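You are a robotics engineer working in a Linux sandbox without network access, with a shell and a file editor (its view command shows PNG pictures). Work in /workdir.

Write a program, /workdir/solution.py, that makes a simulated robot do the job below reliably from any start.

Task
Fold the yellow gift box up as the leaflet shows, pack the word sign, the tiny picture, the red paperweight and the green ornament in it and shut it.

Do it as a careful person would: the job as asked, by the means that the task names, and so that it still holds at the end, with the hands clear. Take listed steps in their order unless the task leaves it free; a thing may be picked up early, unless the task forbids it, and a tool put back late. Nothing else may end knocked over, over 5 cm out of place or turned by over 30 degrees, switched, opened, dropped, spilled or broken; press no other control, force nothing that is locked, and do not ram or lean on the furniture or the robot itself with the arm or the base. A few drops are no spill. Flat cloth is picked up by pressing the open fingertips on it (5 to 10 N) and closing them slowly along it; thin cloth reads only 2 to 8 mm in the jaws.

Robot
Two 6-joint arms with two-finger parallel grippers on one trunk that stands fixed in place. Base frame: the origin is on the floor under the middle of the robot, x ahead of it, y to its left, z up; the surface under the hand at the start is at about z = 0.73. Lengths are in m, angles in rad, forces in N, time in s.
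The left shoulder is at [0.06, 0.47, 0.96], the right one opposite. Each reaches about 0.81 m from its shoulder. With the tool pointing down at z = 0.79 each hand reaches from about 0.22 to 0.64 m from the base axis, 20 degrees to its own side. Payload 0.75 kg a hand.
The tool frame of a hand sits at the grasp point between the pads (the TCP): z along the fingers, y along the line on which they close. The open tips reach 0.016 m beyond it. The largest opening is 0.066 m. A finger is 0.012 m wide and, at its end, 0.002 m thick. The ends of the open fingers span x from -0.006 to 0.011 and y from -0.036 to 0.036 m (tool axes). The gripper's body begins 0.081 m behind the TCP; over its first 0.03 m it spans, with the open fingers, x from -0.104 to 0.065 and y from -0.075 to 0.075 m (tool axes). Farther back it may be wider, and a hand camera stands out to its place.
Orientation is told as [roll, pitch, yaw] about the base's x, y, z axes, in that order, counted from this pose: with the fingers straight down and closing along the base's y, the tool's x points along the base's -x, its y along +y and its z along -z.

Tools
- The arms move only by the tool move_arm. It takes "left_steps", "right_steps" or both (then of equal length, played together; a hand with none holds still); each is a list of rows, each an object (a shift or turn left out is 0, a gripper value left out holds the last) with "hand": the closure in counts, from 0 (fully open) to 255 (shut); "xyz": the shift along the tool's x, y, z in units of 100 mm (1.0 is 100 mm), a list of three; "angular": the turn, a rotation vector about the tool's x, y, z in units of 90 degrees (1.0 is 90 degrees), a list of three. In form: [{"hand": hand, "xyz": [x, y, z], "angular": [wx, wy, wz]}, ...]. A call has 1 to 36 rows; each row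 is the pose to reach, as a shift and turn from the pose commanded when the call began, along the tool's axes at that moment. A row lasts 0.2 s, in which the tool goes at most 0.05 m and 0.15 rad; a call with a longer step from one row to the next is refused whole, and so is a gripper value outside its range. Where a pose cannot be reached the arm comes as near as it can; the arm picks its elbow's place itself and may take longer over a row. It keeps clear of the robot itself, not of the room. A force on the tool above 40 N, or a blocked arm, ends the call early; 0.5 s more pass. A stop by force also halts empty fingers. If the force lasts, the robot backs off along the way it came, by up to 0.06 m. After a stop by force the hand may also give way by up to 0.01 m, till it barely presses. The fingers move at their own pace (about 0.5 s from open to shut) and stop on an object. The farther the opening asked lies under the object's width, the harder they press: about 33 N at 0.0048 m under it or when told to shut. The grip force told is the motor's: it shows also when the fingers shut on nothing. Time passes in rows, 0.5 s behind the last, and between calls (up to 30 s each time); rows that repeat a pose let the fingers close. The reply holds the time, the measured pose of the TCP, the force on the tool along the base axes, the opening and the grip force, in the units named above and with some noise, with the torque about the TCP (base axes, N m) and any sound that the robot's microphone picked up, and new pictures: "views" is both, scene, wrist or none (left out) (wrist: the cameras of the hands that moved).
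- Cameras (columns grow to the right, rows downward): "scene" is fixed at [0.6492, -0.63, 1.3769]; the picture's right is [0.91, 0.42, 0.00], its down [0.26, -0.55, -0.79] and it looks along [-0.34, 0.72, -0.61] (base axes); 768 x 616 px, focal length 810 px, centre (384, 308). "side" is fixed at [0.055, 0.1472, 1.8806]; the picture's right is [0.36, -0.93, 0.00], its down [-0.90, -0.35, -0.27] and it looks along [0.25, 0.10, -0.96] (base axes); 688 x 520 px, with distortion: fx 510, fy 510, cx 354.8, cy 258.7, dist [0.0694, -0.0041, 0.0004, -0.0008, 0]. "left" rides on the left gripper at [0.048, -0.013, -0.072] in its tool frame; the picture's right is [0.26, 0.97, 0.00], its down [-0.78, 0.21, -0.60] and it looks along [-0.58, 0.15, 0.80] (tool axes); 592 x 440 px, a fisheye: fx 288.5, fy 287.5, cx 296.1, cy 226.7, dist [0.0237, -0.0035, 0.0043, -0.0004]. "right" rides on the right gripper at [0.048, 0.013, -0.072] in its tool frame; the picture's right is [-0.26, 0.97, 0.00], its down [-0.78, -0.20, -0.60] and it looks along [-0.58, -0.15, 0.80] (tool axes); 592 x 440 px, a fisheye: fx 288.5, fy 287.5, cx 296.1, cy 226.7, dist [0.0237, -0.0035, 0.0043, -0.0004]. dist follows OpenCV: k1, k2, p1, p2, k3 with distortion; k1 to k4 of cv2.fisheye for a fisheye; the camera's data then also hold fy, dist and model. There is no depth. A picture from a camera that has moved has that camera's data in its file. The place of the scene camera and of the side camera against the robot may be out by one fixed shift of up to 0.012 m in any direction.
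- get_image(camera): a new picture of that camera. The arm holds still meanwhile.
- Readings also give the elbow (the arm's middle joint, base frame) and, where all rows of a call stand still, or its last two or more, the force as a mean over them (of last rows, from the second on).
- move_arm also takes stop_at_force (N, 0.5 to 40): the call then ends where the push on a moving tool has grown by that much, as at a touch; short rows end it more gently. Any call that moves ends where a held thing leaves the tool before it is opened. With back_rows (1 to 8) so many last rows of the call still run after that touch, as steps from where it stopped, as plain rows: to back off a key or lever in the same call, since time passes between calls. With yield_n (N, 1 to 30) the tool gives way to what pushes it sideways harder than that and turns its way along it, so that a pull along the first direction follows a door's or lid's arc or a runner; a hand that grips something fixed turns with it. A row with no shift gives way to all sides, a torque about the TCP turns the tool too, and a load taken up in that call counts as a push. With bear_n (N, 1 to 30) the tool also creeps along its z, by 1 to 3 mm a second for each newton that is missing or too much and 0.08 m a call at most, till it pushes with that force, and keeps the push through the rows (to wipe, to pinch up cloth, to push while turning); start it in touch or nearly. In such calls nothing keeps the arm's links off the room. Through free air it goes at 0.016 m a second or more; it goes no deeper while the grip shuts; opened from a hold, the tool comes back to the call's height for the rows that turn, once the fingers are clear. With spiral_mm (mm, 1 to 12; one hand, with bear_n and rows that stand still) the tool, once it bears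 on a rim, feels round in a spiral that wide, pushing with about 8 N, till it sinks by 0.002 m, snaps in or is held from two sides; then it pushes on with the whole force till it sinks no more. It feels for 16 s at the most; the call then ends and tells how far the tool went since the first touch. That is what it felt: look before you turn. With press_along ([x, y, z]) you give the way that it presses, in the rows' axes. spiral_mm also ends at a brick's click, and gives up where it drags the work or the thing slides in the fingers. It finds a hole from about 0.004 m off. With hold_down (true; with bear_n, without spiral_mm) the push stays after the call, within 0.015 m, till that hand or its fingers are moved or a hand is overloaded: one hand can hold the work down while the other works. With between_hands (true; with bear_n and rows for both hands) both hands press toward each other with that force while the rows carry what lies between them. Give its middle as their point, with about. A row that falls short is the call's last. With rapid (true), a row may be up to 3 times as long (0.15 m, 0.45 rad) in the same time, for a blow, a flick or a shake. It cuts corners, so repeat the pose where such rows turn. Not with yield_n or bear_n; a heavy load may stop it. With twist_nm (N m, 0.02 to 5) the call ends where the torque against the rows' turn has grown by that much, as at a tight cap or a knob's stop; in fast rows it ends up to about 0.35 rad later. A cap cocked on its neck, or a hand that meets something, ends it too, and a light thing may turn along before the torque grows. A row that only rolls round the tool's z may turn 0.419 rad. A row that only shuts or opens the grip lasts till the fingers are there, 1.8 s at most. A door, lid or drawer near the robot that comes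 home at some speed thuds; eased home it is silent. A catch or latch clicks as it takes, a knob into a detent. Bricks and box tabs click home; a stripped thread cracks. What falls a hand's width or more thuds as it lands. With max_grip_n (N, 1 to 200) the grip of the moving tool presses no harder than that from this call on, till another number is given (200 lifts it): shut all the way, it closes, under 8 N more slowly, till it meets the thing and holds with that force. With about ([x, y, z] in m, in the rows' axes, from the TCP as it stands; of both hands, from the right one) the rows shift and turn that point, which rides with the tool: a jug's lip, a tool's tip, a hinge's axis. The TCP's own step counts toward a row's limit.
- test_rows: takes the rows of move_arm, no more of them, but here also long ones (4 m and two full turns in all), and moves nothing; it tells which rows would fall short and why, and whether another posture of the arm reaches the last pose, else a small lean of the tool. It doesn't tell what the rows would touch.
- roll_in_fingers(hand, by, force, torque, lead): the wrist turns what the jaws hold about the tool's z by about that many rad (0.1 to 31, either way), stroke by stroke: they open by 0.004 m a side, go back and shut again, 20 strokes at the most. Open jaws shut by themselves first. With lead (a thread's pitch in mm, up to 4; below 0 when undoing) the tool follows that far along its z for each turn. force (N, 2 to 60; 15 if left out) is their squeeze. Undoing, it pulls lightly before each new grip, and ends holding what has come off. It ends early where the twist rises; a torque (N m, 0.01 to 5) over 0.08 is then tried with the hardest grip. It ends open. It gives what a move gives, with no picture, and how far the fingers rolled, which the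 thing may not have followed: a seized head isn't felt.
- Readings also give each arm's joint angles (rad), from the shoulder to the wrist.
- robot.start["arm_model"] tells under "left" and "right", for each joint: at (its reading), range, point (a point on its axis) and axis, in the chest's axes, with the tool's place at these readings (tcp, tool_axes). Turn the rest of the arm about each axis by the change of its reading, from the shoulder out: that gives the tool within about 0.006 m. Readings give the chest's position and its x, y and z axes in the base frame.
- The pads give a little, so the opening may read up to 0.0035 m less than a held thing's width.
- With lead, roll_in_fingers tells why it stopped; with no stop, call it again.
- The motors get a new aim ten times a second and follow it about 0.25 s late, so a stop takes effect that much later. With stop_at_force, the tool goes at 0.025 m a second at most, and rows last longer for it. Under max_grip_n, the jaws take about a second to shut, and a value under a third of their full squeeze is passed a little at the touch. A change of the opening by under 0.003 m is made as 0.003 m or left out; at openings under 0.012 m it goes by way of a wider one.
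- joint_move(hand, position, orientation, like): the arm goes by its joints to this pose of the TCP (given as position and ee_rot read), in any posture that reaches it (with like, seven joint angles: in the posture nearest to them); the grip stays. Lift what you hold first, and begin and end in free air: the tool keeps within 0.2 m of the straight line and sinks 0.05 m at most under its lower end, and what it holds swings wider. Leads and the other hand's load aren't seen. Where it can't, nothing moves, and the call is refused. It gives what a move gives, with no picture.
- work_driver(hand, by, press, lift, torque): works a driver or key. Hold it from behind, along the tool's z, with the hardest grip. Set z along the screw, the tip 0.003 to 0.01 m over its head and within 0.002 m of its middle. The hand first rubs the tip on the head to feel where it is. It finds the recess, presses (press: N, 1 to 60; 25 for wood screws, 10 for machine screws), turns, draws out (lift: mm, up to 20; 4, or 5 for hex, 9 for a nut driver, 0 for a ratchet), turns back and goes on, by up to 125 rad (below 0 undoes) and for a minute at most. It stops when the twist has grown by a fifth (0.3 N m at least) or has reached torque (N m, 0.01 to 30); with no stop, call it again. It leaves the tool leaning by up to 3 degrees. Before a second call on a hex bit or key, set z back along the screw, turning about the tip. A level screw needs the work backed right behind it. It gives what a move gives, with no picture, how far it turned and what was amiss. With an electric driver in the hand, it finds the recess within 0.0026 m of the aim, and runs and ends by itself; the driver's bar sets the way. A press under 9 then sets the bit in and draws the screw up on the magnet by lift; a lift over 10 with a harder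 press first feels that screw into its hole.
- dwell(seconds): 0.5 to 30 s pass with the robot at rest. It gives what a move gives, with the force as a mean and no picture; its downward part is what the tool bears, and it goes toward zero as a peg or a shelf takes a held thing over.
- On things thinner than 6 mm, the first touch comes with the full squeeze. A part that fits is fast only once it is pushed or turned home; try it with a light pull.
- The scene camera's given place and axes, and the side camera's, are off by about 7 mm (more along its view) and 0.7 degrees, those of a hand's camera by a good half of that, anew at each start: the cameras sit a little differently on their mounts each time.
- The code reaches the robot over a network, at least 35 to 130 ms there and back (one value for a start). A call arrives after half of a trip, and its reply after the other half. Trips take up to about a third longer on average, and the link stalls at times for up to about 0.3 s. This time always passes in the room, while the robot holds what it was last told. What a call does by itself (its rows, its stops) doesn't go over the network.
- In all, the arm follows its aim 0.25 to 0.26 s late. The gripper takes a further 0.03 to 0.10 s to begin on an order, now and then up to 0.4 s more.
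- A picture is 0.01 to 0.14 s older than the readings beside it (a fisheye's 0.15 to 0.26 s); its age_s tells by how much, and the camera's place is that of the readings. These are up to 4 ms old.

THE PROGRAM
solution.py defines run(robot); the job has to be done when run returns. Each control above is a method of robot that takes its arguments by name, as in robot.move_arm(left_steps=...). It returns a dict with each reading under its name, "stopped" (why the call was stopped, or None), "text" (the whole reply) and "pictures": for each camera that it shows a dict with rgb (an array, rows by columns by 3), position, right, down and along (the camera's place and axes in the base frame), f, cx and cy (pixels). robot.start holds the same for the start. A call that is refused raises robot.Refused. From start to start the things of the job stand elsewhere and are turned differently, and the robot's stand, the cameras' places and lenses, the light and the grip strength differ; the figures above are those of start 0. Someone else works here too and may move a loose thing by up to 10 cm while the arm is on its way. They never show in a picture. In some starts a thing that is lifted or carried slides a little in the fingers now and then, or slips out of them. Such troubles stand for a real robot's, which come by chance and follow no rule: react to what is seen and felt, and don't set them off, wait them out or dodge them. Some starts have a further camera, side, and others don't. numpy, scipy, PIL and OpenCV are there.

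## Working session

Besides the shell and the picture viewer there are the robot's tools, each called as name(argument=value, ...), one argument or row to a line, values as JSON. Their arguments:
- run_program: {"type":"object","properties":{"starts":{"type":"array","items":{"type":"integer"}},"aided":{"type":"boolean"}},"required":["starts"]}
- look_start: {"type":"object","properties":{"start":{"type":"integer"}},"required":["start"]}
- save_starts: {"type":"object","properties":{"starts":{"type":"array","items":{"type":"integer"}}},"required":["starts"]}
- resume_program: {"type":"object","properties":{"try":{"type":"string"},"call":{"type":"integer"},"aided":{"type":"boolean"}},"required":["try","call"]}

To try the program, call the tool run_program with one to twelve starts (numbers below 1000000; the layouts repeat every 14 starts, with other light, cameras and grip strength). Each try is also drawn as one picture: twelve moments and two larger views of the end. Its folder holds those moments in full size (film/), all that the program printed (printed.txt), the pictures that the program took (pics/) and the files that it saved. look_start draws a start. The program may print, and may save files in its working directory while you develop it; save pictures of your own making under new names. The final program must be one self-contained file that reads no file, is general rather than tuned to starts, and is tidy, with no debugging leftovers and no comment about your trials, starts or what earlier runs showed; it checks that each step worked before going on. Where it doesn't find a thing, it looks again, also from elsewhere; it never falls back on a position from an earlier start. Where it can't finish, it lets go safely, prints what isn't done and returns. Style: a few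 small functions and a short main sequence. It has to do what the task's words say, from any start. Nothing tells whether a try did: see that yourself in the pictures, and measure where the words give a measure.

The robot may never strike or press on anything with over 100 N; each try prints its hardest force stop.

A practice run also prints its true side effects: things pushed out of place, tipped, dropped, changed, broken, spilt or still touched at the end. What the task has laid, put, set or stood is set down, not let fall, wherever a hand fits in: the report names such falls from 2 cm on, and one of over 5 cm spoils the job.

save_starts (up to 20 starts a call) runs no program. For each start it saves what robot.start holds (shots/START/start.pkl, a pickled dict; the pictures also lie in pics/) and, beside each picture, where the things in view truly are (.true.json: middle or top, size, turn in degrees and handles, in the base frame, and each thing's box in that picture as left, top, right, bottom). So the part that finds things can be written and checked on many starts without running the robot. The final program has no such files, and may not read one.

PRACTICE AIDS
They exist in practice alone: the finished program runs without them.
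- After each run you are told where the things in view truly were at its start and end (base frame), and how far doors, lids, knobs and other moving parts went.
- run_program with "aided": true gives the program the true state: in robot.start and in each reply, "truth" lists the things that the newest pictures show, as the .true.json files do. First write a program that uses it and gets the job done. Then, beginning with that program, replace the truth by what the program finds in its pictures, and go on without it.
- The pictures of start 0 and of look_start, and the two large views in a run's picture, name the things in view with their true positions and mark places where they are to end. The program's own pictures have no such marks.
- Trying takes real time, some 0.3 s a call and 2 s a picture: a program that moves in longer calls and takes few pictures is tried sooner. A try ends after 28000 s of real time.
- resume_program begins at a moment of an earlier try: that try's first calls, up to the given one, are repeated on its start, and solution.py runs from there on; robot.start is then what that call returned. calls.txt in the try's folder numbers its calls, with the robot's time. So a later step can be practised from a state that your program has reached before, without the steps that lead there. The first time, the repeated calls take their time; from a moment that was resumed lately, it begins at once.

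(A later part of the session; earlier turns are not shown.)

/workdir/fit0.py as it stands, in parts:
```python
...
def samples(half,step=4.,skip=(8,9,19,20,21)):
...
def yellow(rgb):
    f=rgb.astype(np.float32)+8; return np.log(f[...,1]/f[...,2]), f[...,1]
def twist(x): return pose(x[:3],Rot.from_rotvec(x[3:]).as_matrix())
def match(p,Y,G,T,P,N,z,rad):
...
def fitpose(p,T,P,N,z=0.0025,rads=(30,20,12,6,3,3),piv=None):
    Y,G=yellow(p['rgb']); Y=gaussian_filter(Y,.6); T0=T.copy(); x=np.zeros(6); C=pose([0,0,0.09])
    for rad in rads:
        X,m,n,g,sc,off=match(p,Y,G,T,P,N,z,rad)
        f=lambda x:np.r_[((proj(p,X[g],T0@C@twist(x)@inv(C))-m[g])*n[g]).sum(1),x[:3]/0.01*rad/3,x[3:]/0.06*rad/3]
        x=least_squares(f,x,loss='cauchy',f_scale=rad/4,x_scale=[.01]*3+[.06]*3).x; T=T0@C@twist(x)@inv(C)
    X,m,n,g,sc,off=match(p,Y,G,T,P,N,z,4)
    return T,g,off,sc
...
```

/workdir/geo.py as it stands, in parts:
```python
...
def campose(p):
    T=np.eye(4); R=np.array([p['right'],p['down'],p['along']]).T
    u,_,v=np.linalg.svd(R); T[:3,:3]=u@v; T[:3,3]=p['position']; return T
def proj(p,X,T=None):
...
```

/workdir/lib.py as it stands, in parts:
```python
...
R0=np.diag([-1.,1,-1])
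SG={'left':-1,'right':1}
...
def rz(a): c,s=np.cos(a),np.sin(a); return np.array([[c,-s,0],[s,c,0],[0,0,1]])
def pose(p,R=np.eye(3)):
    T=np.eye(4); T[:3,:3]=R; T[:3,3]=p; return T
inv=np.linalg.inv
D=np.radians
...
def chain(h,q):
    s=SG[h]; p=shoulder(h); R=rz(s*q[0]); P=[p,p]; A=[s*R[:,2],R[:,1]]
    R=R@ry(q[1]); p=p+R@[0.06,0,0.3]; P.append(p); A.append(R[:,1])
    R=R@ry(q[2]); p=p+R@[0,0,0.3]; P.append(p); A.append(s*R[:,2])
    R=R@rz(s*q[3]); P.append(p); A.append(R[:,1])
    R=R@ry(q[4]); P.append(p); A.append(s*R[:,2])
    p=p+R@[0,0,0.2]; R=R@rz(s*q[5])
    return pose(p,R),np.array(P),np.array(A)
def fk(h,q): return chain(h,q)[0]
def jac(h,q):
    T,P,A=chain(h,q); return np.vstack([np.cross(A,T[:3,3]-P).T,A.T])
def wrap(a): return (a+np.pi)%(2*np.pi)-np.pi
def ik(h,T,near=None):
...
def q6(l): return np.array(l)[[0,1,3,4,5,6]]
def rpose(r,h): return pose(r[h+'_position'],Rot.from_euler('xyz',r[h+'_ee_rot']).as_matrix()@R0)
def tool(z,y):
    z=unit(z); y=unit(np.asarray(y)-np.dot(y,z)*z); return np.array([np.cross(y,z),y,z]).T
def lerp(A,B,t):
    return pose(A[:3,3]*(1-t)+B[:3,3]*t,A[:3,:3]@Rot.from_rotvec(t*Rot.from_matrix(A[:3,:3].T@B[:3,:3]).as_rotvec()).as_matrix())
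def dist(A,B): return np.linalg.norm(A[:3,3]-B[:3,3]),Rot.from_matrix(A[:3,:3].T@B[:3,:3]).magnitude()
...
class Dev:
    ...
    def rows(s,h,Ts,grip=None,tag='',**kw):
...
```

View /workdir/pics/m.png

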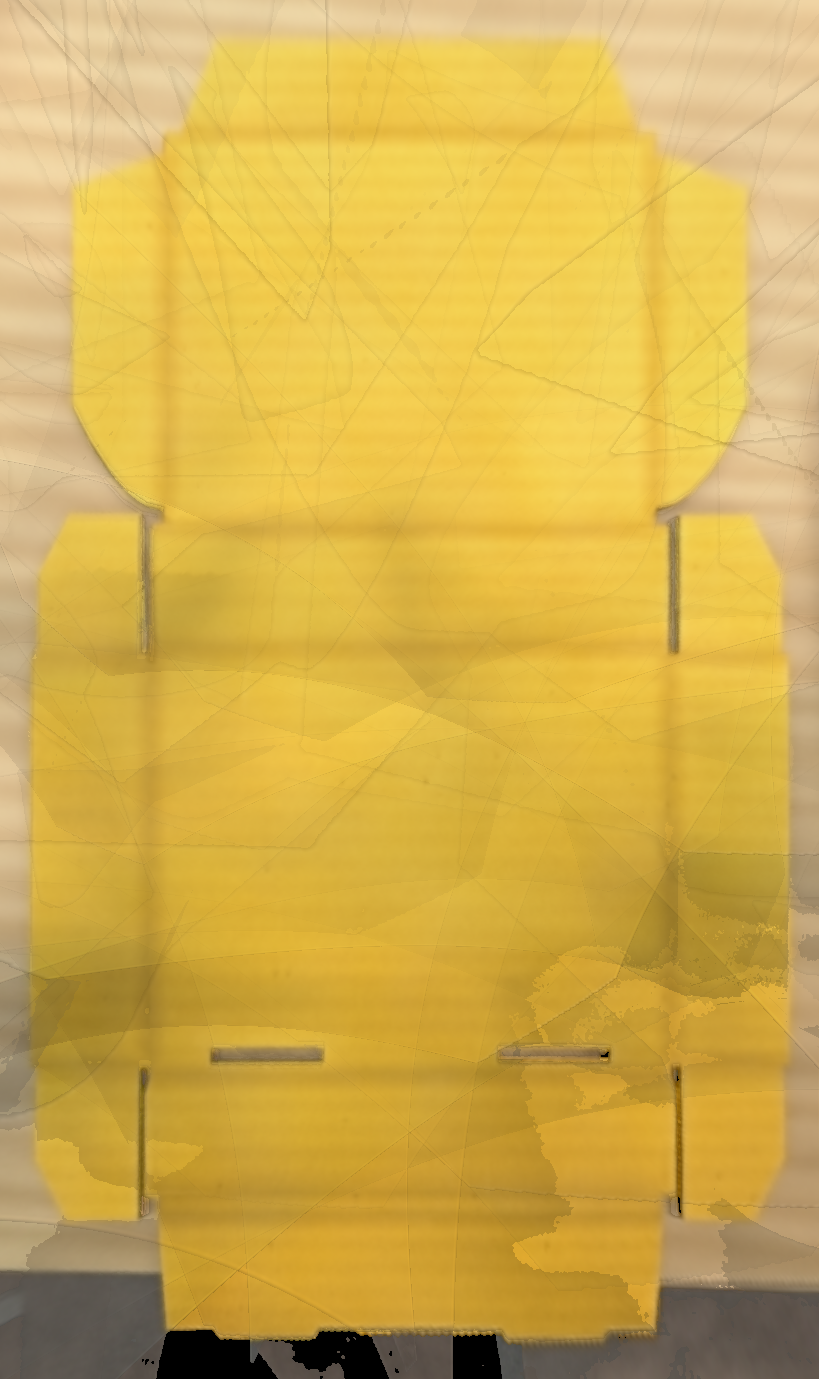

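```bash
cd /workdir; cat > fit1.py <<'E'
from fit0 import *
L=pickle.load(open('runs/003_start5/log.pkl','rb')); B=pose([0.329,-0.023,0.73],rz(D(-88.5)))
HALF=np.array([(0,-154.3),(29,-154.3),(31.5,-157),(63,-157),(65.5,-154.3),(81.5,-154.3),(82.5,-109.5),(85.5,-109.5),(85.5,-68),(88.5,-68),(88.5,-117),(114,-117),(123.5,-97),(123.5,-67.2),(125,-67.2),(125,67.2),(123.5,67.2),(123.5,94),(113.5,115),(88.5,115),(88.5,68),(85.5,68),(85.5,113),(81.2,113),(81.2,117),(90,120),(99,129),(106,140),(111.5,152),(111.5,223),(81.2,235),(81.2,241),(75,241),(64.5,272),(0,272)],float)
CRE=[((-80,70.6),(80,70.6)),((-80,-70.6),(-68,-70.6)),((-26,-70.6),(26,-70.6)),((68,-70.6),(80,-70.6)),((85.5,-62),(85.5,62)),((-85.5,-62),(-85.5,62)),((-76,109.7),(76,109.7)),((81.2,122),(81.2,230)),((-81.2,122),(-81.2,230)),((-72,241),(72,241))]
CP=[];CN=[];CI=[]
for i,(a,b) in enumerate(CRE):
    a,b=np.array(a),np.array(b); l=np.linalg.norm(b-a); n=int(l/8)+1; t=(np.arange(n)+.5)/n
    CP.append(a+t[:,None]*(b-a)); CN.append(np.tile(np.abs([b[1]-a[1],a[0]-b[0]])/l,(n,1))); CI+=[i]*n
CP=np.vstack(CP)/1000;CN=np.vstack(CN);CI=np.array(CI)
def crease(p,T,z):
    s=np.arange(-10,10.01,.25)*1e-3; t=np.arange(-4,4.1,1)*1e-3
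    X=CP[:,None,None]+CN[:,None,None]*s[None,:,None,None]+CN[:,None,None,::-1]*t[None,None,:,None]
    U=proj(p,np.concatenate([X,np.full(X.shape[:-1]+(1,),z)],-1),T)
    g=map_coordinates(np.log(p['rgb'][...,1]+8.),[U[...,1],U[...,0]],order=1,cval=np.nan).mean(2)
    Y=map_coordinates(yellow(p['rgb'])[0],[U[...,1],U[...,0]],order=1,cval=0).min((1,2))
    from scipy.ndimage import gaussian_filter1d
    r=gaussian_filter1d(np.nan_to_num(g),7,axis=1,order=2)[:,24:-24]; k=r.argmax(1)
    ok=(Y>0.65)&(k>0)&(k<r.shape[1]-1)&(r.max(1)>1.5e-4)
    X=np.c_[CP+CN*s[24:-24][k][:,None],np.full(len(CP),z)]; u=proj(p,X,T)
    o=proj(p,X+np.c_[CN[:,::-1],0*CN[:,0]]*1e-3,T)-u; n=np.c_[o[:,1],-o[:,0]]; n/=np.linalg.norm(n,axis=1)[:,None]
    return u,n,ok
if __name__=='__main__':
  P,N,I=samples(HALF); Z=0.0025
  views=[]
  for l in L:
    for h,p in l['r']['pictures'].items():
        T,g,off,sc=fitpose(p,inv(B)@campose(p),P,N); Y,G=yellow(p['rgb']); Y=gaussian_filter(Y,.6)
        X,m,n,g,sc,off=match(p,Y,G,T,P,N,Z,4); u,cn,ok=crease(p,T,Z)
        views.append((p,T,g,m,n,u,cn,ok,h,l))
  ne=len(HALF); N3=np.c_[N,0*N[:,0]]
  def res(x):
    e=x[:ne]; c=np.zeros(10); c[9]=x[ne]; out=[e*0.3]
    X=np.c_[P,np.full(len(P),Z)]+N3*e[I][:,None]*1e-3; XC=np.c_[CP+CN*c[CI][:,None]*1e-3,np.full(len(CP),Z)]
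    for k,(p,T,g,m,n,u,cn,ok,h,l) in enumerate(views):
        T=T@twist(x[ne+2+6*k:ne+8+6*k]*1e-3)
        out+=[((proj(p,X[g],T)-m[g])*n[g]).sum(1)+x[ne+1],0.5*((proj(p,XC[ok],T)-u[ok])*cn[ok]).sum(1)]
    return np.concatenate(out)
  s=least_squares(res,np.zeros(ne+2+6*len(views)),loss='cauchy',f_scale=.4,max_nfev=25); x=s.x
  for i in sorted(set(I)): print(HALF[i],HALF[i+1],'%.2f'%x[i],sum((v[2]&(I==i)).sum() for v in views))
  print('tuck crease, px bias',x[ne:ne+2],np.median(np.abs(s.fun)))
  pickle.dump([(v[8],q6(v[9]['r'][v[8]+'_joint angles']),rpose(v[9]['r'],v[8]),campose(v[0]),v[1]@twist(x[ne+2+6*k:ne+8+6*k]*1e-3),ik(v[8],v[9]['cmd'][v[8]]),v[2].sum()) for k,v in enumerate(views)],open('cal5.pkl','wb'))
E
time python3 fit1.py
```

```text
[   0.  -154.3] [  29.  -154.3] 0.71 19
[  31.5 -157. ] [  63. -157.] 0.35 21
[  65.5 -154.3] [  81.5 -154.3] -0.35 6
[  81.5 -154.3] [  82.5 -109.5] -0.03 62
[  88.5 -117. ] [ 114. -117.] 0.95 42
[ 114. -117.] [123.5 -97. ] -0.40 32
[123.5 -97. ] [123.5 -67.2] -0.60 51
[125.  -67.2] [125.   67.2] -0.09 673
[123.5  67.2] [123.5  94. ] -0.51 147
[123.5  94. ] [113.5 115. ] -0.44 136
[113.5 115. ] [ 88.5 115. ] -0.61 165
[ 81.2 117. ] [ 90. 120.] 2.05 34
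[ 90. 120.] [ 99. 129.] 1.39 65
[ 99. 129.] [106. 140.] 1.26 61
[106. 140.] [111.5 152. ] 1.33 57
[111.5 152. ] [111.5 223. ] 1.06 480
[111.5 223. ] [ 81.2 235. ] 0.64 233
[ 75. 241.] [ 64.5 272. ] 1.17 229
[ 64.5 272. ] [  0. 272.] 1.03 434
tuck crease, px bias [ 0.5258 -0.227 ] 0.13020897446173815
real	0m14.182s
user	0m17.342s
sys	0m0.364s
```

```bash
cd /workdir; cat > fit2.py <<'E'
from lib import *
from scipy.optimize import least_squares
import sys
def twist(x): return pose(x[:3],Rot.from_rotvec(x[3:]).as_matrix())
C=pickle.load(open('cal5.pkl','rb')); B=pose([0.329,-0.023,0.73],rz(D(-88.5)))
def grav(h,q):
    T,P,A=chain(h,q)
    # lumped masses: upper arm, forearm, hand
    pts=[((P[1]+P[2])/2*0.6+0.4*P[2],0.8,1),((P[2]+P[3])/2,0.75,3),(T[:3,3]-0.125*T[:3,2]-0.01*T[:3,0],0.95,5)]
    return np.array([sum(m*9.81*np.dot(A[j],np.cross(p-P[j],[0,0,-1])) for p,m,k in pts if j<=k) for j in range(6)])
for h in SG:
  V=[c for c in C if c[0]==h and c[6]>65]
  for use in [(0,0,0,0),(1,0,0,0),(1,1,0,0),(1,1,1,0),(1,0,1,0),(1,1,1,1)]:
    def res(x,raw=False):
        out=[]
        for _,q,Tr,Tc,Tt,qc,n in V:
            g=grav(h,q); dq=x[6:12]+use[0]*x[12:18]*g+use[1]*x[18:24]*np.tanh(g/0.05)+use[2]*x[24:30]*np.tanh((qc-q-[0,-.021,-.007,0,0,0])/0.003)
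            T=fk(h,q+dq)@inv(fk(h,q))@Tr; M=inv(Tr)@Tc
            E=inv(T@twist(x[:6])@M@inv(M))@(twist(x[30:36]*use[3])@B@Tt@inv(M))
            out.append(np.r_[E[:3,3]*1000,np.degrees(Rot.from_matrix(E[:3,:3]).as_rotvec())*3])
        if raw: return np.array(out)
        return np.r_[np.ravel(out),x[:3]/0.004,x[3:6]/0.008,x[6:12]/0.03,x[12:18]/0.03,x[18:30]/0.02,x[30:36]/0.005]
    x=least_squares(res,np.zeros(36),loss='soft_l1').x
    print(h,use,'rms',np.sqrt((res(x,True)**2).mean(0)).round(2))
    if use in [(1,1,1,1),(1,0,0,0)]: print(x.reshape(6,6)*1000)
print(grav('left',C[0][1]))
E
python3 fit2.py
```

```text
left (0, 0, 0, 0) rms [0.66 0.77 0.36 0.59 0.63 0.78]
left (1, 0, 0, 0) rms [0.64 0.74 0.37 0.64 0.62 0.6 ]
[[  5.6929  -1.9858  -4.8545  -4.9055   2.0732   1.8778]
 [-15.4993  -4.9253  -2.9242  42.4249   0.7806 -59.5793]
 [  0.      -0.2319   2.8048  12.0594   4.5493  -1.146 ]
 [  0.       0.       0.       0.       0.       0.    ]
 [  0.       0.       0.       0.       0.       0.    ]
 [  0.       0.       0.       0.       0.       0.    ]]
left (1, 1, 0, 0) rms [0.68 0.68 0.37 0.61 0.64 0.58]
left (1, 1, 1, 0) rms [0.54 0.7  0.3  0.61 0.62 0.36]
left (1, 0, 1, 0) rms [0.53 0.74 0.29 0.62 0.61 0.46]
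left (1, 1, 1, 1) rms [0.52 0.54 0.28 0.54 0.42 0.35]
[[  6.0883  -2.4373  -3.7194  -6.478    2.4214   1.936 ]
 [-11.963    3.6074  -3.0218  42.7315  -2.5847 -56.0819]
 [  0.      -0.3069   0.0402  -4.2819  -1.3818   0.2636]
 [ -0.       1.5969  -1.3393   3.3309   4.7311  -0.7614]
 [ -0.1815  -0.5615  -1.6929  -1.8054  -1.3444  -3.3103]
 [ -0.5096  -2.9783  -2.4838   0.8624   0.3709  -0.2239]]
right (0, 0, 0, 0) rms [0.78 0.93 0.59 1.32 0.48 0.96]
right (1, 0, 0, 0) rms [0.74 0.95 0.66 1.2  0.51 0.94]
[[ -4.3172   3.7003  -4.4965  -4.4946   2.3776  -1.6001]
 [-24.0419  12.6395  -8.7876  37.8293  43.4602 -30.3153]
 [ -0.       0.1906  -3.0178   2.655   -1.566   -5.9637]
 [  0.       0.       0.       0.       0.       0.    ]
 [  0.       0.       0.       0.       0.       0.    ]
 [  0.       0.       0.       0.       0.       0.    ]]
right (1, 1, 0, 0) rms [0.69 0.98 0.64 1.21 0.5  0.92]
right (1, 1, 1, 0) rms [0.63 0.89 0.62 1.17 0.48 0.9 ]
right (1, 0, 1, 0) rms [0.69 0.9  0.65 1.14 0.51 0.93]
right (1, 1, 1, 1) rms [0.32 0.46 0.49 0.61 0.35 0.82]
[[ -3.647    3.2406  -3.3995  -0.927   -5.0549  -1.1075]
 [-10.6926  -2.1952  -4.3061  37.8591  44.4521 -17.4561]
 [ -0.       0.3173   0.9893   5.9577  -0.2708  -0.6534]
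 [ -0.      -0.9742  -1.903   -2.5983  -4.0363  -7.8864]
 [  0.4595  -0.3884   0.3191  -3.2778   0.5073  -0.2364]
 [ -2.9091   0.7088  -0.9722  -1.9869  -6.3653  -0.8706]]
[ 0.     10.0472  3.7317 -0.2511  0.0673  0.0127]
```

```bash
cd /workdir
cat > an2.py <<'E'
from lib import *
import sys
L=pickle.load(open(sys.argv[1],'rb')); h='left'; prev=None
for l in L[1:34]:
    qc=ik(h,l['cmd'][h]); qm=q6(l['r'][h+'_joint angles'])
    if prev is not None: print(np.round((qc-prev)*100).astype(int),np.round((qc-qm)*1000).astype(int),(jac(h,qm).T@np.r_[l['r'][h+'_wrist_force'],l['r'][h+'_moment']]).round(1),'%.1f'%(l['r']['time']-t))
    prev=qc; t=l['r']['time']
E
python3 an2.py runs/003_start5/log.pkl
```

```text
[-21  32 -12  68 -43  50] [-1 -9 -9  7 -2  2] [ 0.6 -0.8  0.6 -0.1  1.1 -0.1] 2.9
[  16  -50   67  -53  -20 -177] [  2 -37   2  -6  -3  -1] [-0.7  0.3 -3.6  0.1 -2.3  0.1] 4.6
[-5 -5 -5  5  5  5] [ -4 -36 -12   9  -2  -3] [-0.1  2.9  1.7 -0.3  0.1 -0.1] 1.2
[  0  10  10 -10 -10   0] [-2 -8  3 -3 -4  2] [-0.2 -1.5 -1.3  0.1 -0.3  0. ] 1.4
[ 10   0 -10  10  10   0] [  0  -8 -17   4   7   0] [ 0.1  0.6  2.9 -0.2  1.6 -0. ] 1.1
[ -4  26 -32 -44 -25  88] [  5 -10 -14 -15   1  21] [-0.3  0.3  3.1  0.2  2.   0. ] 2.0
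[-5 -5  5  5 -5  5] [  2 -42   3  -3  -3  13] [-0.2  1.3 -2.7 -0.2 -2.  -0.1] 1.0
[ 10   0   0   0   0 -10] [ -1 -37 -11  -2   4  -1] [ 0.5  2.  -1.1 -0.  -1.2 -0. ] 1.1
[ 0 -6  8  7 50 36] [ -4 -33  -3   2   2   1] [ 0.7  0.4 -2.6  0.  -2.2 -0. ] 2.0
[ 5 -5  5 -5  5 -5] [ -1 -41   6  -6   2  -2] [ 0.2  0.2 -3.6 -0.  -2.9  0.1] 1.0
[-24 -14  28  79 -34  53] [ -4 -35   1   5  -4   2] [-0.5  0.8 -3.1  0.3 -1.9 -0.1] 3.2
[-5 -5 -5  5 -5 -5] [ -1 -33 -10  13  -6 -10] [-0.1  2.6  1.3 -0.4  0.1 -0. ] 1.2
[ 0  0 10  0  0 10] [ -1 -31   4   6  -3   5] [-0.6  0.5 -2.5  0.3 -1.5 -0. ] 1.0
[ 10  10 -10 -10  10   0] [ -1  -2 -21  -5   8   0] [ 0.4  0.5  3.3 -0.4  1.6  0.1] 1.2
[  1   2 -20 -14 -18 -37] [ -3  -8 -15  -3  -6   2] [ 0.8  0.   2.8 -0.2  1.9 -0.1] 2.0
[ 5  5 -5 -5 -5  5] [  0  -7 -13  -1  -9   1] [ 0.2  0.5  3.2 -0.2  1.9  0. ] 0.9
[  0   0  10  10  10 -10] [ -2  -7   2  10   4 -10] [-0.1 -1.4 -1.6  0.1 -0.6 -0.1] 1.2
[-10   0 -10   0   0  10] [  0  -9 -16   2  -3   7] [ 0.8 -0.1  2.5 -0.2  1.8 -0. ] 1.4
[  27  -32   49 -111  -15  -19] [  0 -30  -1   8  -2  -9] [ 0.7  0.6 -2.8 -0.1 -1.5  0.1] 3.3
[ 5  5 -5  5  5 -5] [  0  -3 -18   7   2  -4] [-0.9  0.4  3.3  0.2  1.6 -0. ] 1.0
[-10   0  10 -10 -10  10] [  1  -5   7 -19  -7  20] [-0.4 -2.3 -2.  -0.2 -0.2  0.1] 1.2
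[ 10 -10   0  10   0   0] [ -2 -31   3   4  -5   0] [ 0.6  1.3 -1.8 -0.2 -1.4 -0.1] 1.2
[-13  28 -23  68  14 105] [ -2  -7 -10   2  -6   3] [ 0.5 -0.2  1.8 -0.   1.3 -0. ] 3.9
[-5  5 -5 -5 -5 -5] [  1  -8 -13  -3  -9  -3] [0.3 0.5 2.8 0.1 1.7 0.1] 1.0
[ 10 -10  10  10  10  10] [  1 -38   9   1   2   8] [ 0.   0.5 -3.1  0.1 -2.1 -0. ] 1.4
[ -30   28  -47   48   -4 -150] [  2  -3 -17   5  -2  -4] [ 1.1 -0.1  2.7 -0.3  1.6 -0. ] 2.3
[-5  5 -5  5  5 -5] [  4  -1 -21   1   4   0] [ 1.  -0.   2.6 -0.3  1.7 -0. ] 0.8
[ 10 -10   0   0   0   0] [ -2 -39 -14   9  -1  -7] [ 0.5  3.5  2.  -0.2  0.3  0.1] 1.4
[  30   27  -52 -125   58  148] [ -1  -3 -24  -2  10  -2] [-2.   1.3  3.9  0.3  3.6  0. ] 2.4
[-5 -5 -5 -5 -5 -5] [  0 -30 -41  -5   7  -9] [ 0.2  3.3  1.4  0.6 -0.2  0.1] 1.1
[ 0  0  0 10 10 10] [  0 -30 -17  -1   9  -1] [ 1.8 -0.4 -3.2 -0.1 -3.6 -0. ] 1.0
[  0   0  10 -10   0   0] [  0 -29   6 -12  -1   2] [ 1.4 -1.1 -2.7 -0.2 -2.5 -0. ] 1.0
```

```bash
cd /workdir; cat > core.py <<'E'
import numpy as np, pickle, cv2
from lib import *
from geo import proj, campose
from scipy.optimize import least_squares
from scipy.ndimage import map_coordinates, gaussian_filter
import fit0
from fit0 import twist
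TABLE=0.73
HALF=np.array([(0,-154.9),(29,-154.9),(31.5,-157.4),(63,-157.4),(65.5,-154.9),(81.3,-154.9),(82.5,-109.5),(85.5,-109.5),(85.5,-68),(88.5,-68),(88.5,-117.9),(113.6,-117.9),(123,-97),(123,-67.2),(125,-67.2),(125,67.2),(123,67.2),(123,94),(113.2,114.4),(88.5,114.4),(88.5,68),(85.5,68),(85.5,113),(81.2,113),(81.2,115),(90.8,118.5),(100.1,128.2),(107.1,139.4),(112.5,151.5),(112.5,223.4),(81.2,235.7),(81.2,241),(76.2,241),(65.3,273),(0,273)],float)
OP,ON,_=fit0.samples(HALF)
class Hand:
    def __init__(s,name,r):
        s.name=name; s.cmd=rpose(r,name); s.cal=np.zeros(12); s.read(r); s.qc=s.q.copy(); s.aim=s.q.copy()
        s.lo=np.array([-.001,-.036,-.016,-.004,-.003,-.003]); s.hi=np.array([.001,-.007,.003,.004,.005,.003]); s.way=np.zeros(6); s.grip=0
    def read(s,r):
        s.q=ik(s.name,rpose(r,s.name),q6(r[s.name+'_joint angles']))
        if s.q is None or np.abs(s.q-q6(r[s.name+'_joint angles'])).max()>0.01: s.q=q6(r[s.name+'_joint angles'])
        s.force=np.array(r[s.name+'_wrist_force']); s.opening=r[s.name+'_opening']
    @property
    def T(s): return fk(s.name,s.q+s.cal[:6])
    def plan(s,Ts,start=None):
        q=s.q if start is None else start; out=[]; ref=q.copy()
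        for T in Ts:
            q=ik(s.name,T,q+s.cal[:6])
            if q is None: raise RuntimeError('out of reach %s %s'%(s.name,T[:3,3]))
            q=q-s.cal[:6]; d=q-ref; m=np.abs(d)>0.001
            s.way=np.where(m,np.sign(d),s.way); ref=np.where(m,q,ref)
            out.append(q+(s.lo+s.hi)/2+s.way*(s.hi-s.lo)/2)
        s.aim=q; return out
class Bot:
    def __init__(s,robot):
        s.robot=robot; s.r=robot.start; s.h={n:Hand(n,s.r) for n in SG}; s.log=[]; s.truth={}; s.note(s.r)
    def note(s,r,tag=''):
        s.r=r
        for h in s.h.values(): h.read(r)
        for t in r.get('truth',[]): s.truth[t['name']]=t
        s.log.append(dict(r={k:v for k,v in r.items() if k not in('text',)},cmd={n:h.cmd.copy() for n,h in s.h.items()},aim={n:h.aim.copy() for n,h in s.h.items()},cal={n:h.cal.copy() for n,h in s.h.items()},tag=tag))
        if r['stopped']: print('STOP',r['stopped'])
        extra=[l for l in r['text'].split('\n') if not l.startswith(('left_','right_','time','chest'))]
        if extra: print('   >>',' | '.join(extra)[:300])
        return r
    def save(s): pickle.dump(s.log,open('log.pkl','wb'))
    def jm(s,n,T):
        h=s.h[n]; q=ik(n,T,np.array([1,0,1,0,1,0.]))
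        r=s.robot.joint_move(hand=n,position=T[:3,3].tolist(),orientation=Rot.from_matrix(T[:3,:3]@R0).as_euler('xyz').tolist(),like=np.insert(q,2,0).tolist())
        h.cmd=T.copy(); h.qc=q; return s.note(r)
    def send(s,cmds,grips={},tag='',**kw):
        N=max(len(c) for c in cmds.values())
        for k in range(0,N,36):
            a={}; last={}
            for n,Q in cmds.items():
                Q=list(Q)+[Q[-1]]*(N-len(Q)); h=s.h[n]; rows=[]
                for q in Q[k:k+36]:
                    d=inv(h.cmd)@fk(n,q)
                    rows.append({'xyz':(d[:3,3]*10).tolist(),'angular':(Rot.from_matrix(d[:3,:3]).as_rotvec()/(np.pi/2)).tolist()})
                    if grips.get(n) is not None: rows[-1]['hand']=h.grip=grips[n]
                a[n+'_steps']=rows; last[n]=q
            r=s.robot.move_arm(**a,**(kw if k+36>=N else {}))
            for n,q in last.items(): s.h[n].cmd=fk(n,q); s.h[n].qc=q
            if r['stopped'] and 'measured one' in r['stopped']:
                for n in last: s.h[n].cmd=rpose(r,n); s.h[n].qc=q6(r[n+'_joint angles'])
            s.note(r,tag)
        return r
    def dense(s,n,Ts,step,start=None):
        A=s.h[n].T if start is None else start; out=[]
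        for B in Ts:
            a,b=dist(A,B); k=max(1,int(np.ceil(max(a/step,b/min(0.1,step*8))-1e-6)))
            out+=[lerp(A,B,(i+1)/k) for i in range(k)]; A=B
        return out
    def go(s,n,*Ts,step=0.02,hold=1,grip=None,learn=False,**kw):
        h=s.h[n]; q0=h.q; P=s.dense(n,Ts,step)
        if step>0.006:
            B=P.pop(); A=P[-1] if P else h.T; P+=[lerp(A,B,.6),lerp(A,B,.9),B]
        Q=h.plan(P); r=s.send({n:Q+[Q[-1]]*hold},{n:grip},**kw)
        if learn:
            m=np.abs(h.q-q0)>0.01; e=h.qc-h.q
            h.hi+=0.3*(m&(h.way>0))*(e-h.hi); h.lo+=0.3*(m&(h.way<0))*(e-h.lo)
        return r
    def ang(s): return {t['name'][16:]:t['now'] for t in s.r.get('truth',[]) if 'now' in t and abs(t['now'])>0.3}
    def boxinfo(s):
        t=s.truth['yellow gift box']; return (t['centre'],t['yaw'],t['tilt'])
    def tbox(s):
        t=s.truth['yellow gift box']; yaw=D(t['yaw'])
        for k in ['lid','back wall']:
            u=[x for x in s.r.get('truth',[]) if x['name']=='yellow gift box '+k and abs(x['now'])<1]
            if u:
                v=np.array(u[0]['centre'])-t['centre']; y2=np.arctan2(v[1],v[0])-np.pi/2; yaw+=np.clip(wrap(y2-yaw),-.009,.009); break
        return pose([*t['centre'][:2],TABLE],rz(yaw))
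def calibrate(b,B,views):
    def res(x):
        Bx=B@twist(np.r_[x[24:26],0,0,0,x[26]]); out=[x[24:27]/[.001,.001,.005]]
        for k in (0,12): out+=[x[k:k+6]/.03,x[k+6:k+9]/.004,x[k+9:k+12]/.007]
        for n,q,M,Tc in views:
            c=x[:12] if n=='left' else x[12:24]
            E=inv(fk(n,q+c[:6])@twist(c[6:]))@Bx@Tc@inv(M); out.append(np.r_[E[:3,3]/.001,Rot.from_matrix(E[:3,:3]).as_rotvec()/.005])
        return np.concatenate(out)
    s=least_squares(res,np.zeros(27),loss='soft_l1',x_scale=.01); b.h['left'].cal=s.x[:12]; b.h['right'].cal=s.x[12:24]
    print('cal',(s.x*1000).round(1),'rms',np.sqrt((s.fun[27:].reshape(-1,6)**2).mean(0)))
def at(p,R,tip=(0,0,0.016)): return pose(np.asarray(p)-R@tip,R)
def park(n): return pose([0.33,-0.33*SG[n],0.98],R0)
def survey(b):
    B=b.tbox(); views=[]
    for n,o in [('left','right'),('right','left')]:
        s=-SG[n]; h=b.h[n]
        if n=='left': b.jm(o,park(o)); b.jm(n,pose([0.35,0.05,0.92],R0))
        for (x,y,z,tx,ty,a) in [(0,0,.13,.3,.3,0),(-.04,.05,.09,0,.9,.6),(.04,.06,.09,.7,.4,-.8),(0,.0,.07,.1,.1,1.0),(0.02,0.02,.08,.5,.7,-1.)]:
            p=(B@[-x*0-s*y*0.6,0.03+x,z,1])[:3]; T=pose(p,tool([tx,-s*ty,-1],[-np.sin(a*s),np.cos(a*s),0]))
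            r=b.go(n,T,step=.03,views='wrist',learn=True); pic=r['pictures'][n]; M=inv(rpose(r,n))@campose(pic)
            Tc,g,off,sc=fit0.fitpose(pic,inv(B)@campose(pic),OP,ON)
            if g.sum()>70: views.append((n,h.q.copy(),M,Tc))
            print(n,g.sum(),((h.q-h.aim)*1000).round())
        b.go(n,park(n),step=.04)
    calibrate(b,B,views)
    pickle.dump({n:(h.cal,h.lo,h.hi) for n,h in b.h.items()},open('cal.pkl','wb'))
E
cat > solution.py <<'E'
import sys; sys.path.insert(0,'/workdir')
from core import *
def run(robot):
    b=Bot(robot); survey(b); b.save()
E
```

```text
(no output)
```

run_program(
  starts=[5],
  aided=true,
)

```text
start 5: the program crashed; ended at 50 s after 14 calls; force stops 0; side effects: none; picture: runs/004_start5/film.png
truly, at the start (base frame, m): yellow gift box middle [0.329, -0.023, 0.731], turned -89.0 degrees; word sign middle [0.449, -0.223, 0.75], turned -79.0 degrees; yellow gift box inside top [0.331, -0.023, 0.733], turned -89.0 degrees; tiny picture middle [0.452, -0.325, 0.748], turned -93.0 degrees; red paperweight middle [0.349, -0.226, 0.751], turned -71.0 degrees; green ornament middle [0.357, -0.321, 0.75], turned -105.0 degrees; yellow gift box back wall middle [0.419, -0.021, 0.731], turned to -0.0 degrees (shut 90.0, open 0.0); yellow gift box left side middle [0.326, 0.082, 0.731], turned to 0.0 degrees (shut 90.0, open 0.0); yellow gift box left back ear middle [0.416, 0.084, 0.731], turned to 0.0 degrees (shut 90.0, open 0.0); yellow gift box front wall middle [0.239, -0.026, 0.731], turned to -0.0 degrees (shut 90.0, open 0.0); yellow gift box left front ear middle [0.235, 0.079, 0.731], turned to 0.0 degrees (shut 90.0, open 0.0); yellow gift box right side middle [0.332, -0.128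, 0.731], turned to 0.0 degrees (shut 90.0, open 0.0); yellow gift box wall top middle [0.216, -0.026, 0.731], turned to -0.0 degrees (shut 90.0, open 0.0); yellow gift box right back ear middle [0.421, -0.126, 0.731], turned to 0.0 degrees (shut 90.0, open 0.0); yellow gift box lid middle [0.504, -0.019, 0.731], turned to -0.0 degrees (shut 90.0, open 0.0); yellow gift box inner wall middle [0.193, -0.027, 0.731], turned to -0.0 degrees (shut 90.0, open 0.0)
truly, at the end (base frame, m): yellow gift box middle [0.329, -0.023, 0.731], turned -89.0 degrees; word sign middle [0.449, -0.223, 0.75], turned -79.0 degrees; yellow gift box inside top [0.331, -0.023, 0.733], turned -89.0 degrees; tiny picture middle [0.452, -0.325, 0.748], turned -93.0 degrees; red paperweight middle [0.349, -0.226, 0.751], turned -71.0 degrees; green ornament middle [0.357, -0.321, 0.75], turned -105.0 degrees; yellow gift box back wall middle [0.419, -0.021, 0.731], turned to -0.0 degrees (shut 90.0, open 0.0); yellow gift box right back ear middle [0.421, -0.126, 0.731], turned to 0.0 degrees (shut 90.0, open 0.0); yellow gift box right side middle [0.332, -0.128, 0.731], turned to 0.0 degrees (shut 90.0, open 0.0); yellow gift box lid middle [0.504, -0.019, 0.731], turned to -0.0 degrees (shut 90.0, open 0.0); yellow gift box left back ear middle [0.416, 0.084, 0.731], turned to 0.0 degrees (shut 90.0, open 0.0); yellow gift box left side middle [0.326, 0.082, 0.731], turned to 0.0 degrees (shut 90.0, open 0.0); yellow gift box right lid wing middle [0.509, -0.114, 0.731], turned to 0.0 degrees (shut 90.0, open 0.0); yellow gift box front wall middle [0.239, -0.026, 0.731], turned to -0.0 degrees (shut 90.0, open 0.0); yellow gift box right front ear middle [0.24, -0.13, 0.731], turned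 to 0.0 degrees (shut 90.0, open 0.0); yellow gift box wall top middle [0.216, -0.026, 0.731], turned to -0.0 degrees (shut 90.0, open 0.0)
truly, parts that move: yellow gift box back wall turns from 90 (shut) to 0 (open) degrees: -0 at the start, -0 to -0 on the way, -0 at the end; yellow gift box left side turns from 90 (shut) to 0 (open) degrees: 0 at the start, 0 to 0 on the way, 0 at the end; yellow gift box left back ear turns from 90 (shut) to 0 (open) degrees: 0 at the start, 0 to 0 on the way, 0 at the end; yellow gift box front wall turns from 90 (shut) to 0 (open) degrees: -0 at the start, -0 to -0 on the way, -0 at the end; yellow gift box left front ear turns from 90 (shut) to 0 (open) degrees: 0 at the start, 0 to 0 on the way, 0 at the end; yellow gift box right side turns from 90 (shut) to 0 (open) degrees: 0 at the start, 0 to 0 on the way, 0 at the end; yellow gift box wall top turns from 90 (shut) to 0 (open) degrees: -0 at the start, -0 to -0 on the way, -0 at the end; yellow gift box right back ear turns from 90 (shut) to 0 (open) degrees: 0 at the start, 0 to 0 on the way, 0 at the end
   >> left joints allow a turn about the tool's z of: [4.189, -1.92]
left 156 [ 0.  3. -4. -1. 10.  2.]
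   >> left joints allow a turn about the tool's z of: [3.665, -2.443]
left 169 [ 0. -7.  8. 10.  2. -9.]
   >> left joints allow a turn about the tool's z of: [4.014, -1.92]
left 145 [-1. -0.  1.  0. -3.  2.]
   >> left joints allow a turn about the tool's z of: [5.061, -0.873]
left 136 [ 1.  2. -8.  0.  9. -5.]
   >> left joints allow a turn about the tool's z of: [3.316, -2.967]
left 157 [  2.   2.   2. -13.  -1.  17.]
   >> left joints allow a turn about the tool's z of: [3.491, -2.443]
   >> right joints allow a turn about the tool's z of: [1.92, -4.014]
right 105 [-1. -1.  0. -0. -4.  3.]
   >> right joints allow a turn about the tool's z of: [2.618, -3.316]
right 161 [ 0. -4.  4.  1.  2. -7.]
   >> right joints allow a turn about the tool's z of: [1.92, -4.189]
right 125 [-1. -0.  4. -6.  1. 10.]
   >> right joints allow a turn about the tool's z of: [1.047, -5.061]
right 128 [ 2.  4. -5.  3.  5. -4.]
   >> right joints allow a turn about the tool's z of: [4.189, -3.491]
right 139 [   9.    0.    2. -689.   -4.  689.]
Traceback (most recent call last):
  File "solution.py", line 4, in run
    b=Bot(robot); survey(b); b.save()
                  ~~~~~~^^^
  File "/workdir/core.py", line 112, in survey
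    b.go(n,park(n),step=.04)
    ~~~~^^^^^^^^^^^^^^^^^^^^
  File "/workdir/core.py", line 74, in go
    Q=h.plan(P); r=s.send({n:Q+[Q[-1]]*hold},{n:grip},**kw)
                   ~~~~~~^^^^^^^^^^^^^^^^^^^^^^^^^^^^^^^^^^
  File "/workdir/core.py", line 58, in send
    r=s.robot.move_arm(**a,**(kw if k+36>=N else {}))
Refused: row 2 steps farther than a row can; nothing moved
```

```bash
cd /workdir; R=$(ls -d runs/* | tail -1); cat $R/printed.txt; tail -1 $R/calls.txt
```

```text
   >> left joints allow a turn about the tool's z of: [4.189, -1.92]
left 156 [ 0.  3. -4. -1. 10.  2.]
   >> left joints allow a turn about the tool's z of: [3.665, -2.443]
left 169 [ 0. -7.  8. 10.  2. -9.]
   >> left joints allow a turn about the tool's z of: [4.014, -1.92]
left 145 [-1. -0.  1.  0. -3.  2.]
   >> left joints allow a turn about the tool's z of: [5.061, -0.873]
left 136 [ 1.  2. -8.  0.  9. -5.]
   >> left joints allow a turn about the tool's z of: [3.316, -2.967]
left 157 [  2.   2.   2. -13.  -1.  17.]
   >> left joints allow a turn about the tool's z of: [3.491, -2.443]
   >> right joints allow a turn about the tool's z of: [1.92, -4.014]
right 105 [-1. -1.  0. -0. -4.  3.]
   >> right joints allow a turn about the tool's z of: [2.618, -3.316]
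right 161 [ 0. -4.  4.  1.  2. -7.]
   >> right joints allow a turn about the tool's z of: [1.92, -4.189]
right 125 [-1. -0.  4. -6.  1. 10.]
   >> right joints allow a turn about the tool's z of: [1.047, -5.061]
right 128 [ 2.  4. -5.  3.  5. -4.]
   >> right joints allow a turn about the tool's z of: [4.189, -3.491]
right 139 [   9.    0.    2. -689.   -4.  689.]
Traceback (most recent call last):
  File "solution.py", line 4, in run
    b=Bot(robot); survey(b); b.save()
                  ~~~~~~^^^
  File "/workdir/core.py", line 112, in survey
    b.go(n,park(n),step=.04)
    ~~~~^^^^^^^^^^^^^^^^^^^^
  File "/workdir/core.py", line 74, in go
    Q=h.plan(P); r=s.send({n:Q+[Q[-1]]*hold},{n:grip},**kw)
                   ~~~~~~^^^^^^^^^^^^^^^^^^^^^^^^^^^^^^^^^^
  File "/workdir/core.py", line 58, in send
    r=s.robot.move_arm(**a,**(kw if k+36>=N else {}))
Refused: row 2 steps farther than a row can; nothing moved
13 49.5 s move_arm
```

```bash
cd /workdir; python3 - <<'E'
s=open('core.py').read()
s=s.replace("('left_','right_','time','chest')","('left_','right_','time','chest','left joints','right joints')")
s=s.replace("            q=q-s.cal[:6]; d=q-ref","            if q[4]<0.15: print('!! wrist near singular',s.name,q)\n            q=q-s.cal[:6]; d=q-ref")
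s=s.replace("    def ang(s):","""    def fly(s,n,T,**kw):
        h=s.h[n]; a=h.q+h.cal[:6]; c=ik(n,T); k=int(np.ceil(max(np.abs(c-a).max()/0.08,dist(h.T,T)[0]/0.03,1)))
        return s.go(n,*[fk(n,a+(c-a)*(i+1)/k) for i in range(k)],step=0.04,**kw)
    def err(s,n):
        h=s.h[n]; return ((tip(h.T)-tip(fk(n,h.aim+h.cal[:6])))*1000).round(1)
    def ang(s):""")
s=s.replace("def park(n)","def tip(T,t=(0,0,0.016)): return T[:3,3]+T[:3,:3]@t\ndef park(n)")
s=s.replace("(-.04,.05,.09,0,.9,.6),(.04,.06,.09,.7,.4,-.8),(0,.0,.07,.1,.1,1.0),(0.02,0.02,.08,.5,.7,-1.)","(-.04,.05,.09,0,.7,.6),(.04,.06,.09,.6,.1,-.8),(0,.0,.07,.0,.0,1.0),(0.02,0.02,.08,-.3,.4,-1.)")
s=s.replace("r=b.go(n,T,step=.03,views='wrist',learn=True)","r=b.fly(n,T,views='wrist')").replace("b.go(n,park(n),step=.04)","b.fly(n,park(n))")
s=s.replace("print(n,g.sum(),((h.q-h.aim)*1000).round())","print(n,g.sum(),((h.q-h.aim)*1000).round(),b.err(n))")
open('core.py','w').write(s)
E
cat > solution.py <<'E'
import sys; sys.path.insert(0,'/workdir')
from core import *
def run(robot):
    b=Bot(robot); survey(b)
    B=b.tbox(); W=lambda x,y,z:(B@[x/1e3,y/1e3,z/1e3,1])[:3]; V=lambda *v:B[:3,:3]@v
    Rr=tool(V(-.45,0,-1),V(-1,0,0))
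    b.fly('right',at(W(30,0,50),Rr),grip=255)
    b.go('right',at(W(30,0,10),Rr)); print(b.err('right'))
    for z in (6,4,2,0,-2,-4): b.go('right',at(W(30,0,z),Rr),step=.003); print('hold',z,b.err('right'),b.h['right'].force,(inv(B)@np.r_[tip(b.h['right'].T),1]*1000).round(1))
    t=D(45); Rl=tool(V(np.sin(t),0,-np.cos(t)),V(-1,0,0))
    b.fly('left',at(W(-135,0,60),Rl),grip=255)
    b.go('left',at(W(-135,0,10),Rl),views='wrist'); print(b.err('left'))
    for z in (6,4,2,1): b.go('left',at(W(-135,0,z),Rl),step=.003); print('dn',z,b.err('left'),b.h['left'].force)
    for x,z in [(-131,1),(-128,1),(-126,1),(-124,1),(-122,1),(-120,2),(-120,5),(-119,9),(-115,14),(-110,20),(-100,25),(-90,28),(-80,28),(-75,28),(-100,28)]:
        b.go('left',at(W(x,0,z),Rl),step=.003,views='wrist'); print(x,z,b.err('left'),b.h['left'].force,b.ang(),b.boxinfo())
    b.save()
E
```

```text
(no output)
```

run_program(
  starts=[5],
  aided=true,
)

```text
start 5: the program ran to its end; ended at 111 s after 43 calls; force stops 0; side effects: gift box is still touched; picture: runs/005_start5/film.png
truly, at the start (base frame, m): yellow gift box middle [0.329, -0.023, 0.731], turned -89.0 degrees; word sign middle [0.449, -0.223, 0.75], turned -79.0 degrees; yellow gift box inside top [0.331, -0.023, 0.733], turned -89.0 degrees; tiny picture middle [0.452, -0.325, 0.748], turned -93.0 degrees; red paperweight middle [0.349, -0.226, 0.751], turned -71.0 degrees; green ornament middle [0.357, -0.321, 0.75], turned -105.0 degrees; yellow gift box back wall middle [0.419, -0.021, 0.731], turned to -0.0 degrees (shut 90.0, open 0.0); yellow gift box left side middle [0.326, 0.082, 0.731], turned to 0.0 degrees (shut 90.0, open 0.0); yellow gift box left back ear middle [0.416, 0.084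, 0.731], turned to 0.0 degrees (shut 90.0, open 0.0); yellow gift box front wall middle [0.239, -0.026, 0.731], turned to -0.0 degrees (shut 90.0, open 0.0); yellow gift box left front ear middle [0.235, 0.079, 0.731], turned to 0.0 degrees (shut 90.0, open 0.0); yellow gift box right side middle [0.332, -0.128, 0.731], turned to 0.0 degrees (shut 90.0, open 0.0); yellow gift box wall top middle [0.216, -0.026, 0.731], turned to -0.0 degrees (shut 90.0, open 0.0); yellow gift box right back ear middle [0.421, -0.126, 0.731], turned to 0.0 degrees (shut 90.0, open 0.0); yellow gift box lid middle [0.504, -0.019, 0.731], turned to -0.0 degrees (shut 90.0, open 0.0); yellow gift box inner wall middle [0.193, -0.027, 0.731], turned to -0.0 degrees (shut 90.0, open 0.0)
truly, at the end (base frame, m): yellow gift box middle [0.33, -0.022, 0.731], turned -89.0 degrees; word sign middle [0.449, -0.223, 0.75], turned -79.0 degrees; yellow gift box inside top [0.331, -0.022, 0.733], turned -89.0 degrees; tiny picture middle [0.452, -0.325, 0.748], turned -93.0 degrees; red paperweight middle [0.349, -0.226, 0.751], turned -71.0 degrees; green ornament middle [0.357, -0.321, 0.75], turned -105.0 degrees; yellow gift box left side middle [0.327, 0.083, 0.731], turned to 0.0 degrees (shut 90.0, open 0.0); yellow gift box right side middle [0.332, -0.127, 0.731], turned to 0.0 degrees (shut 90.0, open 0.0); yellow gift box back wall middle [0.42, -0.02, 0.731], turned to 0.0 degrees (shut 90.0, open 0.0); yellow gift box left back ear middle [0.417, 0.085, 0.732], turned to 0.1 degrees (shut 90.0, open 0.0); yellow gift box front wall middle [0.239, -0.024, 0.731], turned to 0.0 degrees (shut 90.0, open 0.0); yellow gift box left front ear middle [0.236, 0.081, 0.732], turned to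 0.0 degrees (shut 90.0, open 0.0); yellow gift box right back ear middle [0.422, -0.125, 0.731], turned to 0.0 degrees (shut 90.0, open 0.0); yellow gift box right front ear middle [0.241, -0.129, 0.732], turned to 0.0 degrees (shut 90.0, open 0.0); yellow gift box wall top middle [0.217, -0.025, 0.732], turned to -0.0 degrees (shut 90.0, open 0.0); yellow gift box inner wall middle [0.194, -0.025, 0.732], turned to -0.0 degrees (shut 90.0, open 0.0)
truly, parts that move: yellow gift box back wall turns from 90 (shut) to 0 (open) degrees: -0 at the start, -0 to -0 on the way, 0 at the end; yellow gift box left side turns from 90 (shut) to 0 (open) degrees: 0 at the start, 0 to 0 on the way, 0 at the end; yellow gift box left back ear turns from 90 (shut) to 0 (open) degrees: 0 at the start, 0 to 0.1 on the way, 0.1 at the end; yellow gift box front wall turns from 90 (shut) to 0 (open) degrees: -0 at the start, -0 to -0 on the way, 0 at the end; yellow gift box left front ear turns from 90 (shut) to 0 (open) degrees: 0 at the start, 0 to 0 on the way, 0 at the end; yellow gift box right side turns from 90 (shut) to 0 (open) degrees: 0 at the start, 0 to 0 on the way, 0 at the end; yellow gift box wall top turns from 90 (shut) to 0 (open) degrees: -0 at the start, -0 to -0 on the way, -0 at the end; yellow gift box right back ear turns from 90 (shut) to 0 (open) degrees: 0 at the start, 0 to 0 on the way, 0 at the end
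left 153 [-0.  2. -2. -2.  9.  4.] [-0.   1.7 -1.4]
left 157 [ 2. -4.  5.  2.  1. -3.] [-1.9  0.5  0.4]
left 123 [-2.  1. -4.  4.  7. -4.] [1.1 1.  0.5]
left 123 [ 3. -0. -1. -1.  4. -2.] [-1.7 -0.4  0.6]
left 133 [ 3.  5.  3. -4. -4.  5.] [-1.3  0.4 -3.7]
right 103 [-2. -0.  0. -1. -4.  0.] [1.3 0.1 0.3]
right 140 [  4.  -6.  -0. -11.  -2.  11.] [-0.7  1.   2.4]
right 99 [-1. -1. -4.  3.  5. -2.] [ 1.  -0.1  1.6]
right 100 [ 1.  3. -7.  4.  6. -0.] [-1.  1.  0.]
right 119 [ 1.  0.  5. -1. -1.  3.] [-1.2 -1.  -1.6]
cal [-14.1  -4.1   2.8  43.2   2.6 -64.6   6.   -2.1  -5.3  -2.6   3.3   1.5 -25.3   3.9  -8.4  38.5  43.8 -24.6  -4.5   3.   -2.7  -6.4   1.1  -1.    0.9  -0.6  -4.6] rms [0.2802 0.6673 0.2648 1.0243 0.4323 0.3446]
[-1.3 -1.  -0.3]
hold 6 [1.5 1.2 2.7] [-2.3 -4.   3.7] [  28.9    1.5    8.7 1000. ]
hold 4 [-0.3  1.5  2.3] [-5.5 -6.7  4.3] [  28.5   -0.3    6.3 1000. ]
hold 2 [-0.3  1.1  2.4] [-3.7 -5.4  3.2] [  28.9   -0.3    4.4 1000. ]
hold 0 [0.4 1.1 2.3] [-1.5 -0.7  5.2] [  28.9    0.5    2.3 1000. ]
hold -2 [0.9 2.  4. ] [-5.8 -7.7  8.6] [  28.    1.    2. 1000.]
hold -4 [1.3 3.1 5.9] [2.2 0.7 9. ] [  26.9    1.4    1.9 1000. ]
[ 2.4 -2.1  2.5]
dn 6 [ 0.  -0.6  1.3] [ 1.5 -1.3  2.6]
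dn 4 [ 1.3 -1.7  2.2] [-3.7  3.6  5.1]
dn 2 [ 0.1 -0.7  1.1] [ 0.2 -0.9  2.2]
dn 1 [ 1.7 -0.9  0.8] [-3.5  4.1  3.7]
-131 1 [ 1.5 -0.1  1.3] [-4.3  5.1  5.9] {} ([0.33, -0.022, 0.731], -89.0, 0)
-128 1 [ 1.4 -0.1  1.7] [-4.7  3.9  5.9] {} ([0.33, -0.022, 0.731], -89.0, 0)
-126 1 [ 3.  -0.6  1.5] [-4.   6.1  5.3] {} ([0.33, -0.022, 0.731], -89.0, 0)
-124 1 [3.3 1.1 1.3] [-5.1  7.5  6.7] {} ([0.33, -0.022, 0.731], -89.0, 0)
-122 1 [3.3 3.1 1.2] [-6.8 10.2  7. ] {} ([0.33, -0.022, 0.731], -89.0, 0)
-120 2 [ 5.9  5.1 -0.8] [-5.4  9.4  6.3] {} ([0.33, -0.022, 0.731], -89.0, 0)
-120 5 [ 2.9 -1.7  3.2] [-0.4 -0.4 -6.5] {} ([0.33, -0.022, 0.731], -89.0, 0)
-119 9 [0.9 0.1 1.4] [ 6.1 -5.  -7.4] {} ([0.33, -0.022, 0.731], -89.0, 0)
-115 14 [ 1.3 -0.7  1.9] [-0.4  2.3 -7.5] {} ([0.33, -0.022, 0.731], -89.0, 0)
-110 20 [ 2.5 -0.7  1.8] [-1.   1.8 -6.6] {} ([0.33, -0.022, 0.731], -89.0, 0)
-100 25 [ 2.6 -0.8  3.2] [-1.6  1.9 -5.6] {} ([0.33, -0.022, 0.731], -89.0, 0)
-90 28 [ 2.5 -0.   0.8] [-5.5  6.1  4.4] {} ([0.33, -0.022, 0.731], -89.0, 0)
-80 28 [ 1.4 -0.3  2.5] [-4.7  6.2  4.1] {} ([0.33, -0.022, 0.731], -89.0, 0)
-75 28 [1.7 0.2 1.4] [-4.6  5.6  5. ] {} ([0.33, -0.022, 0.731], -89.0, 0)
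-100 28 [ 0.8 -1.   2.3] [ 5.7 -6.3 -6.8] {} ([0.33, -0.022, 0.731], -89.0, 0)
```

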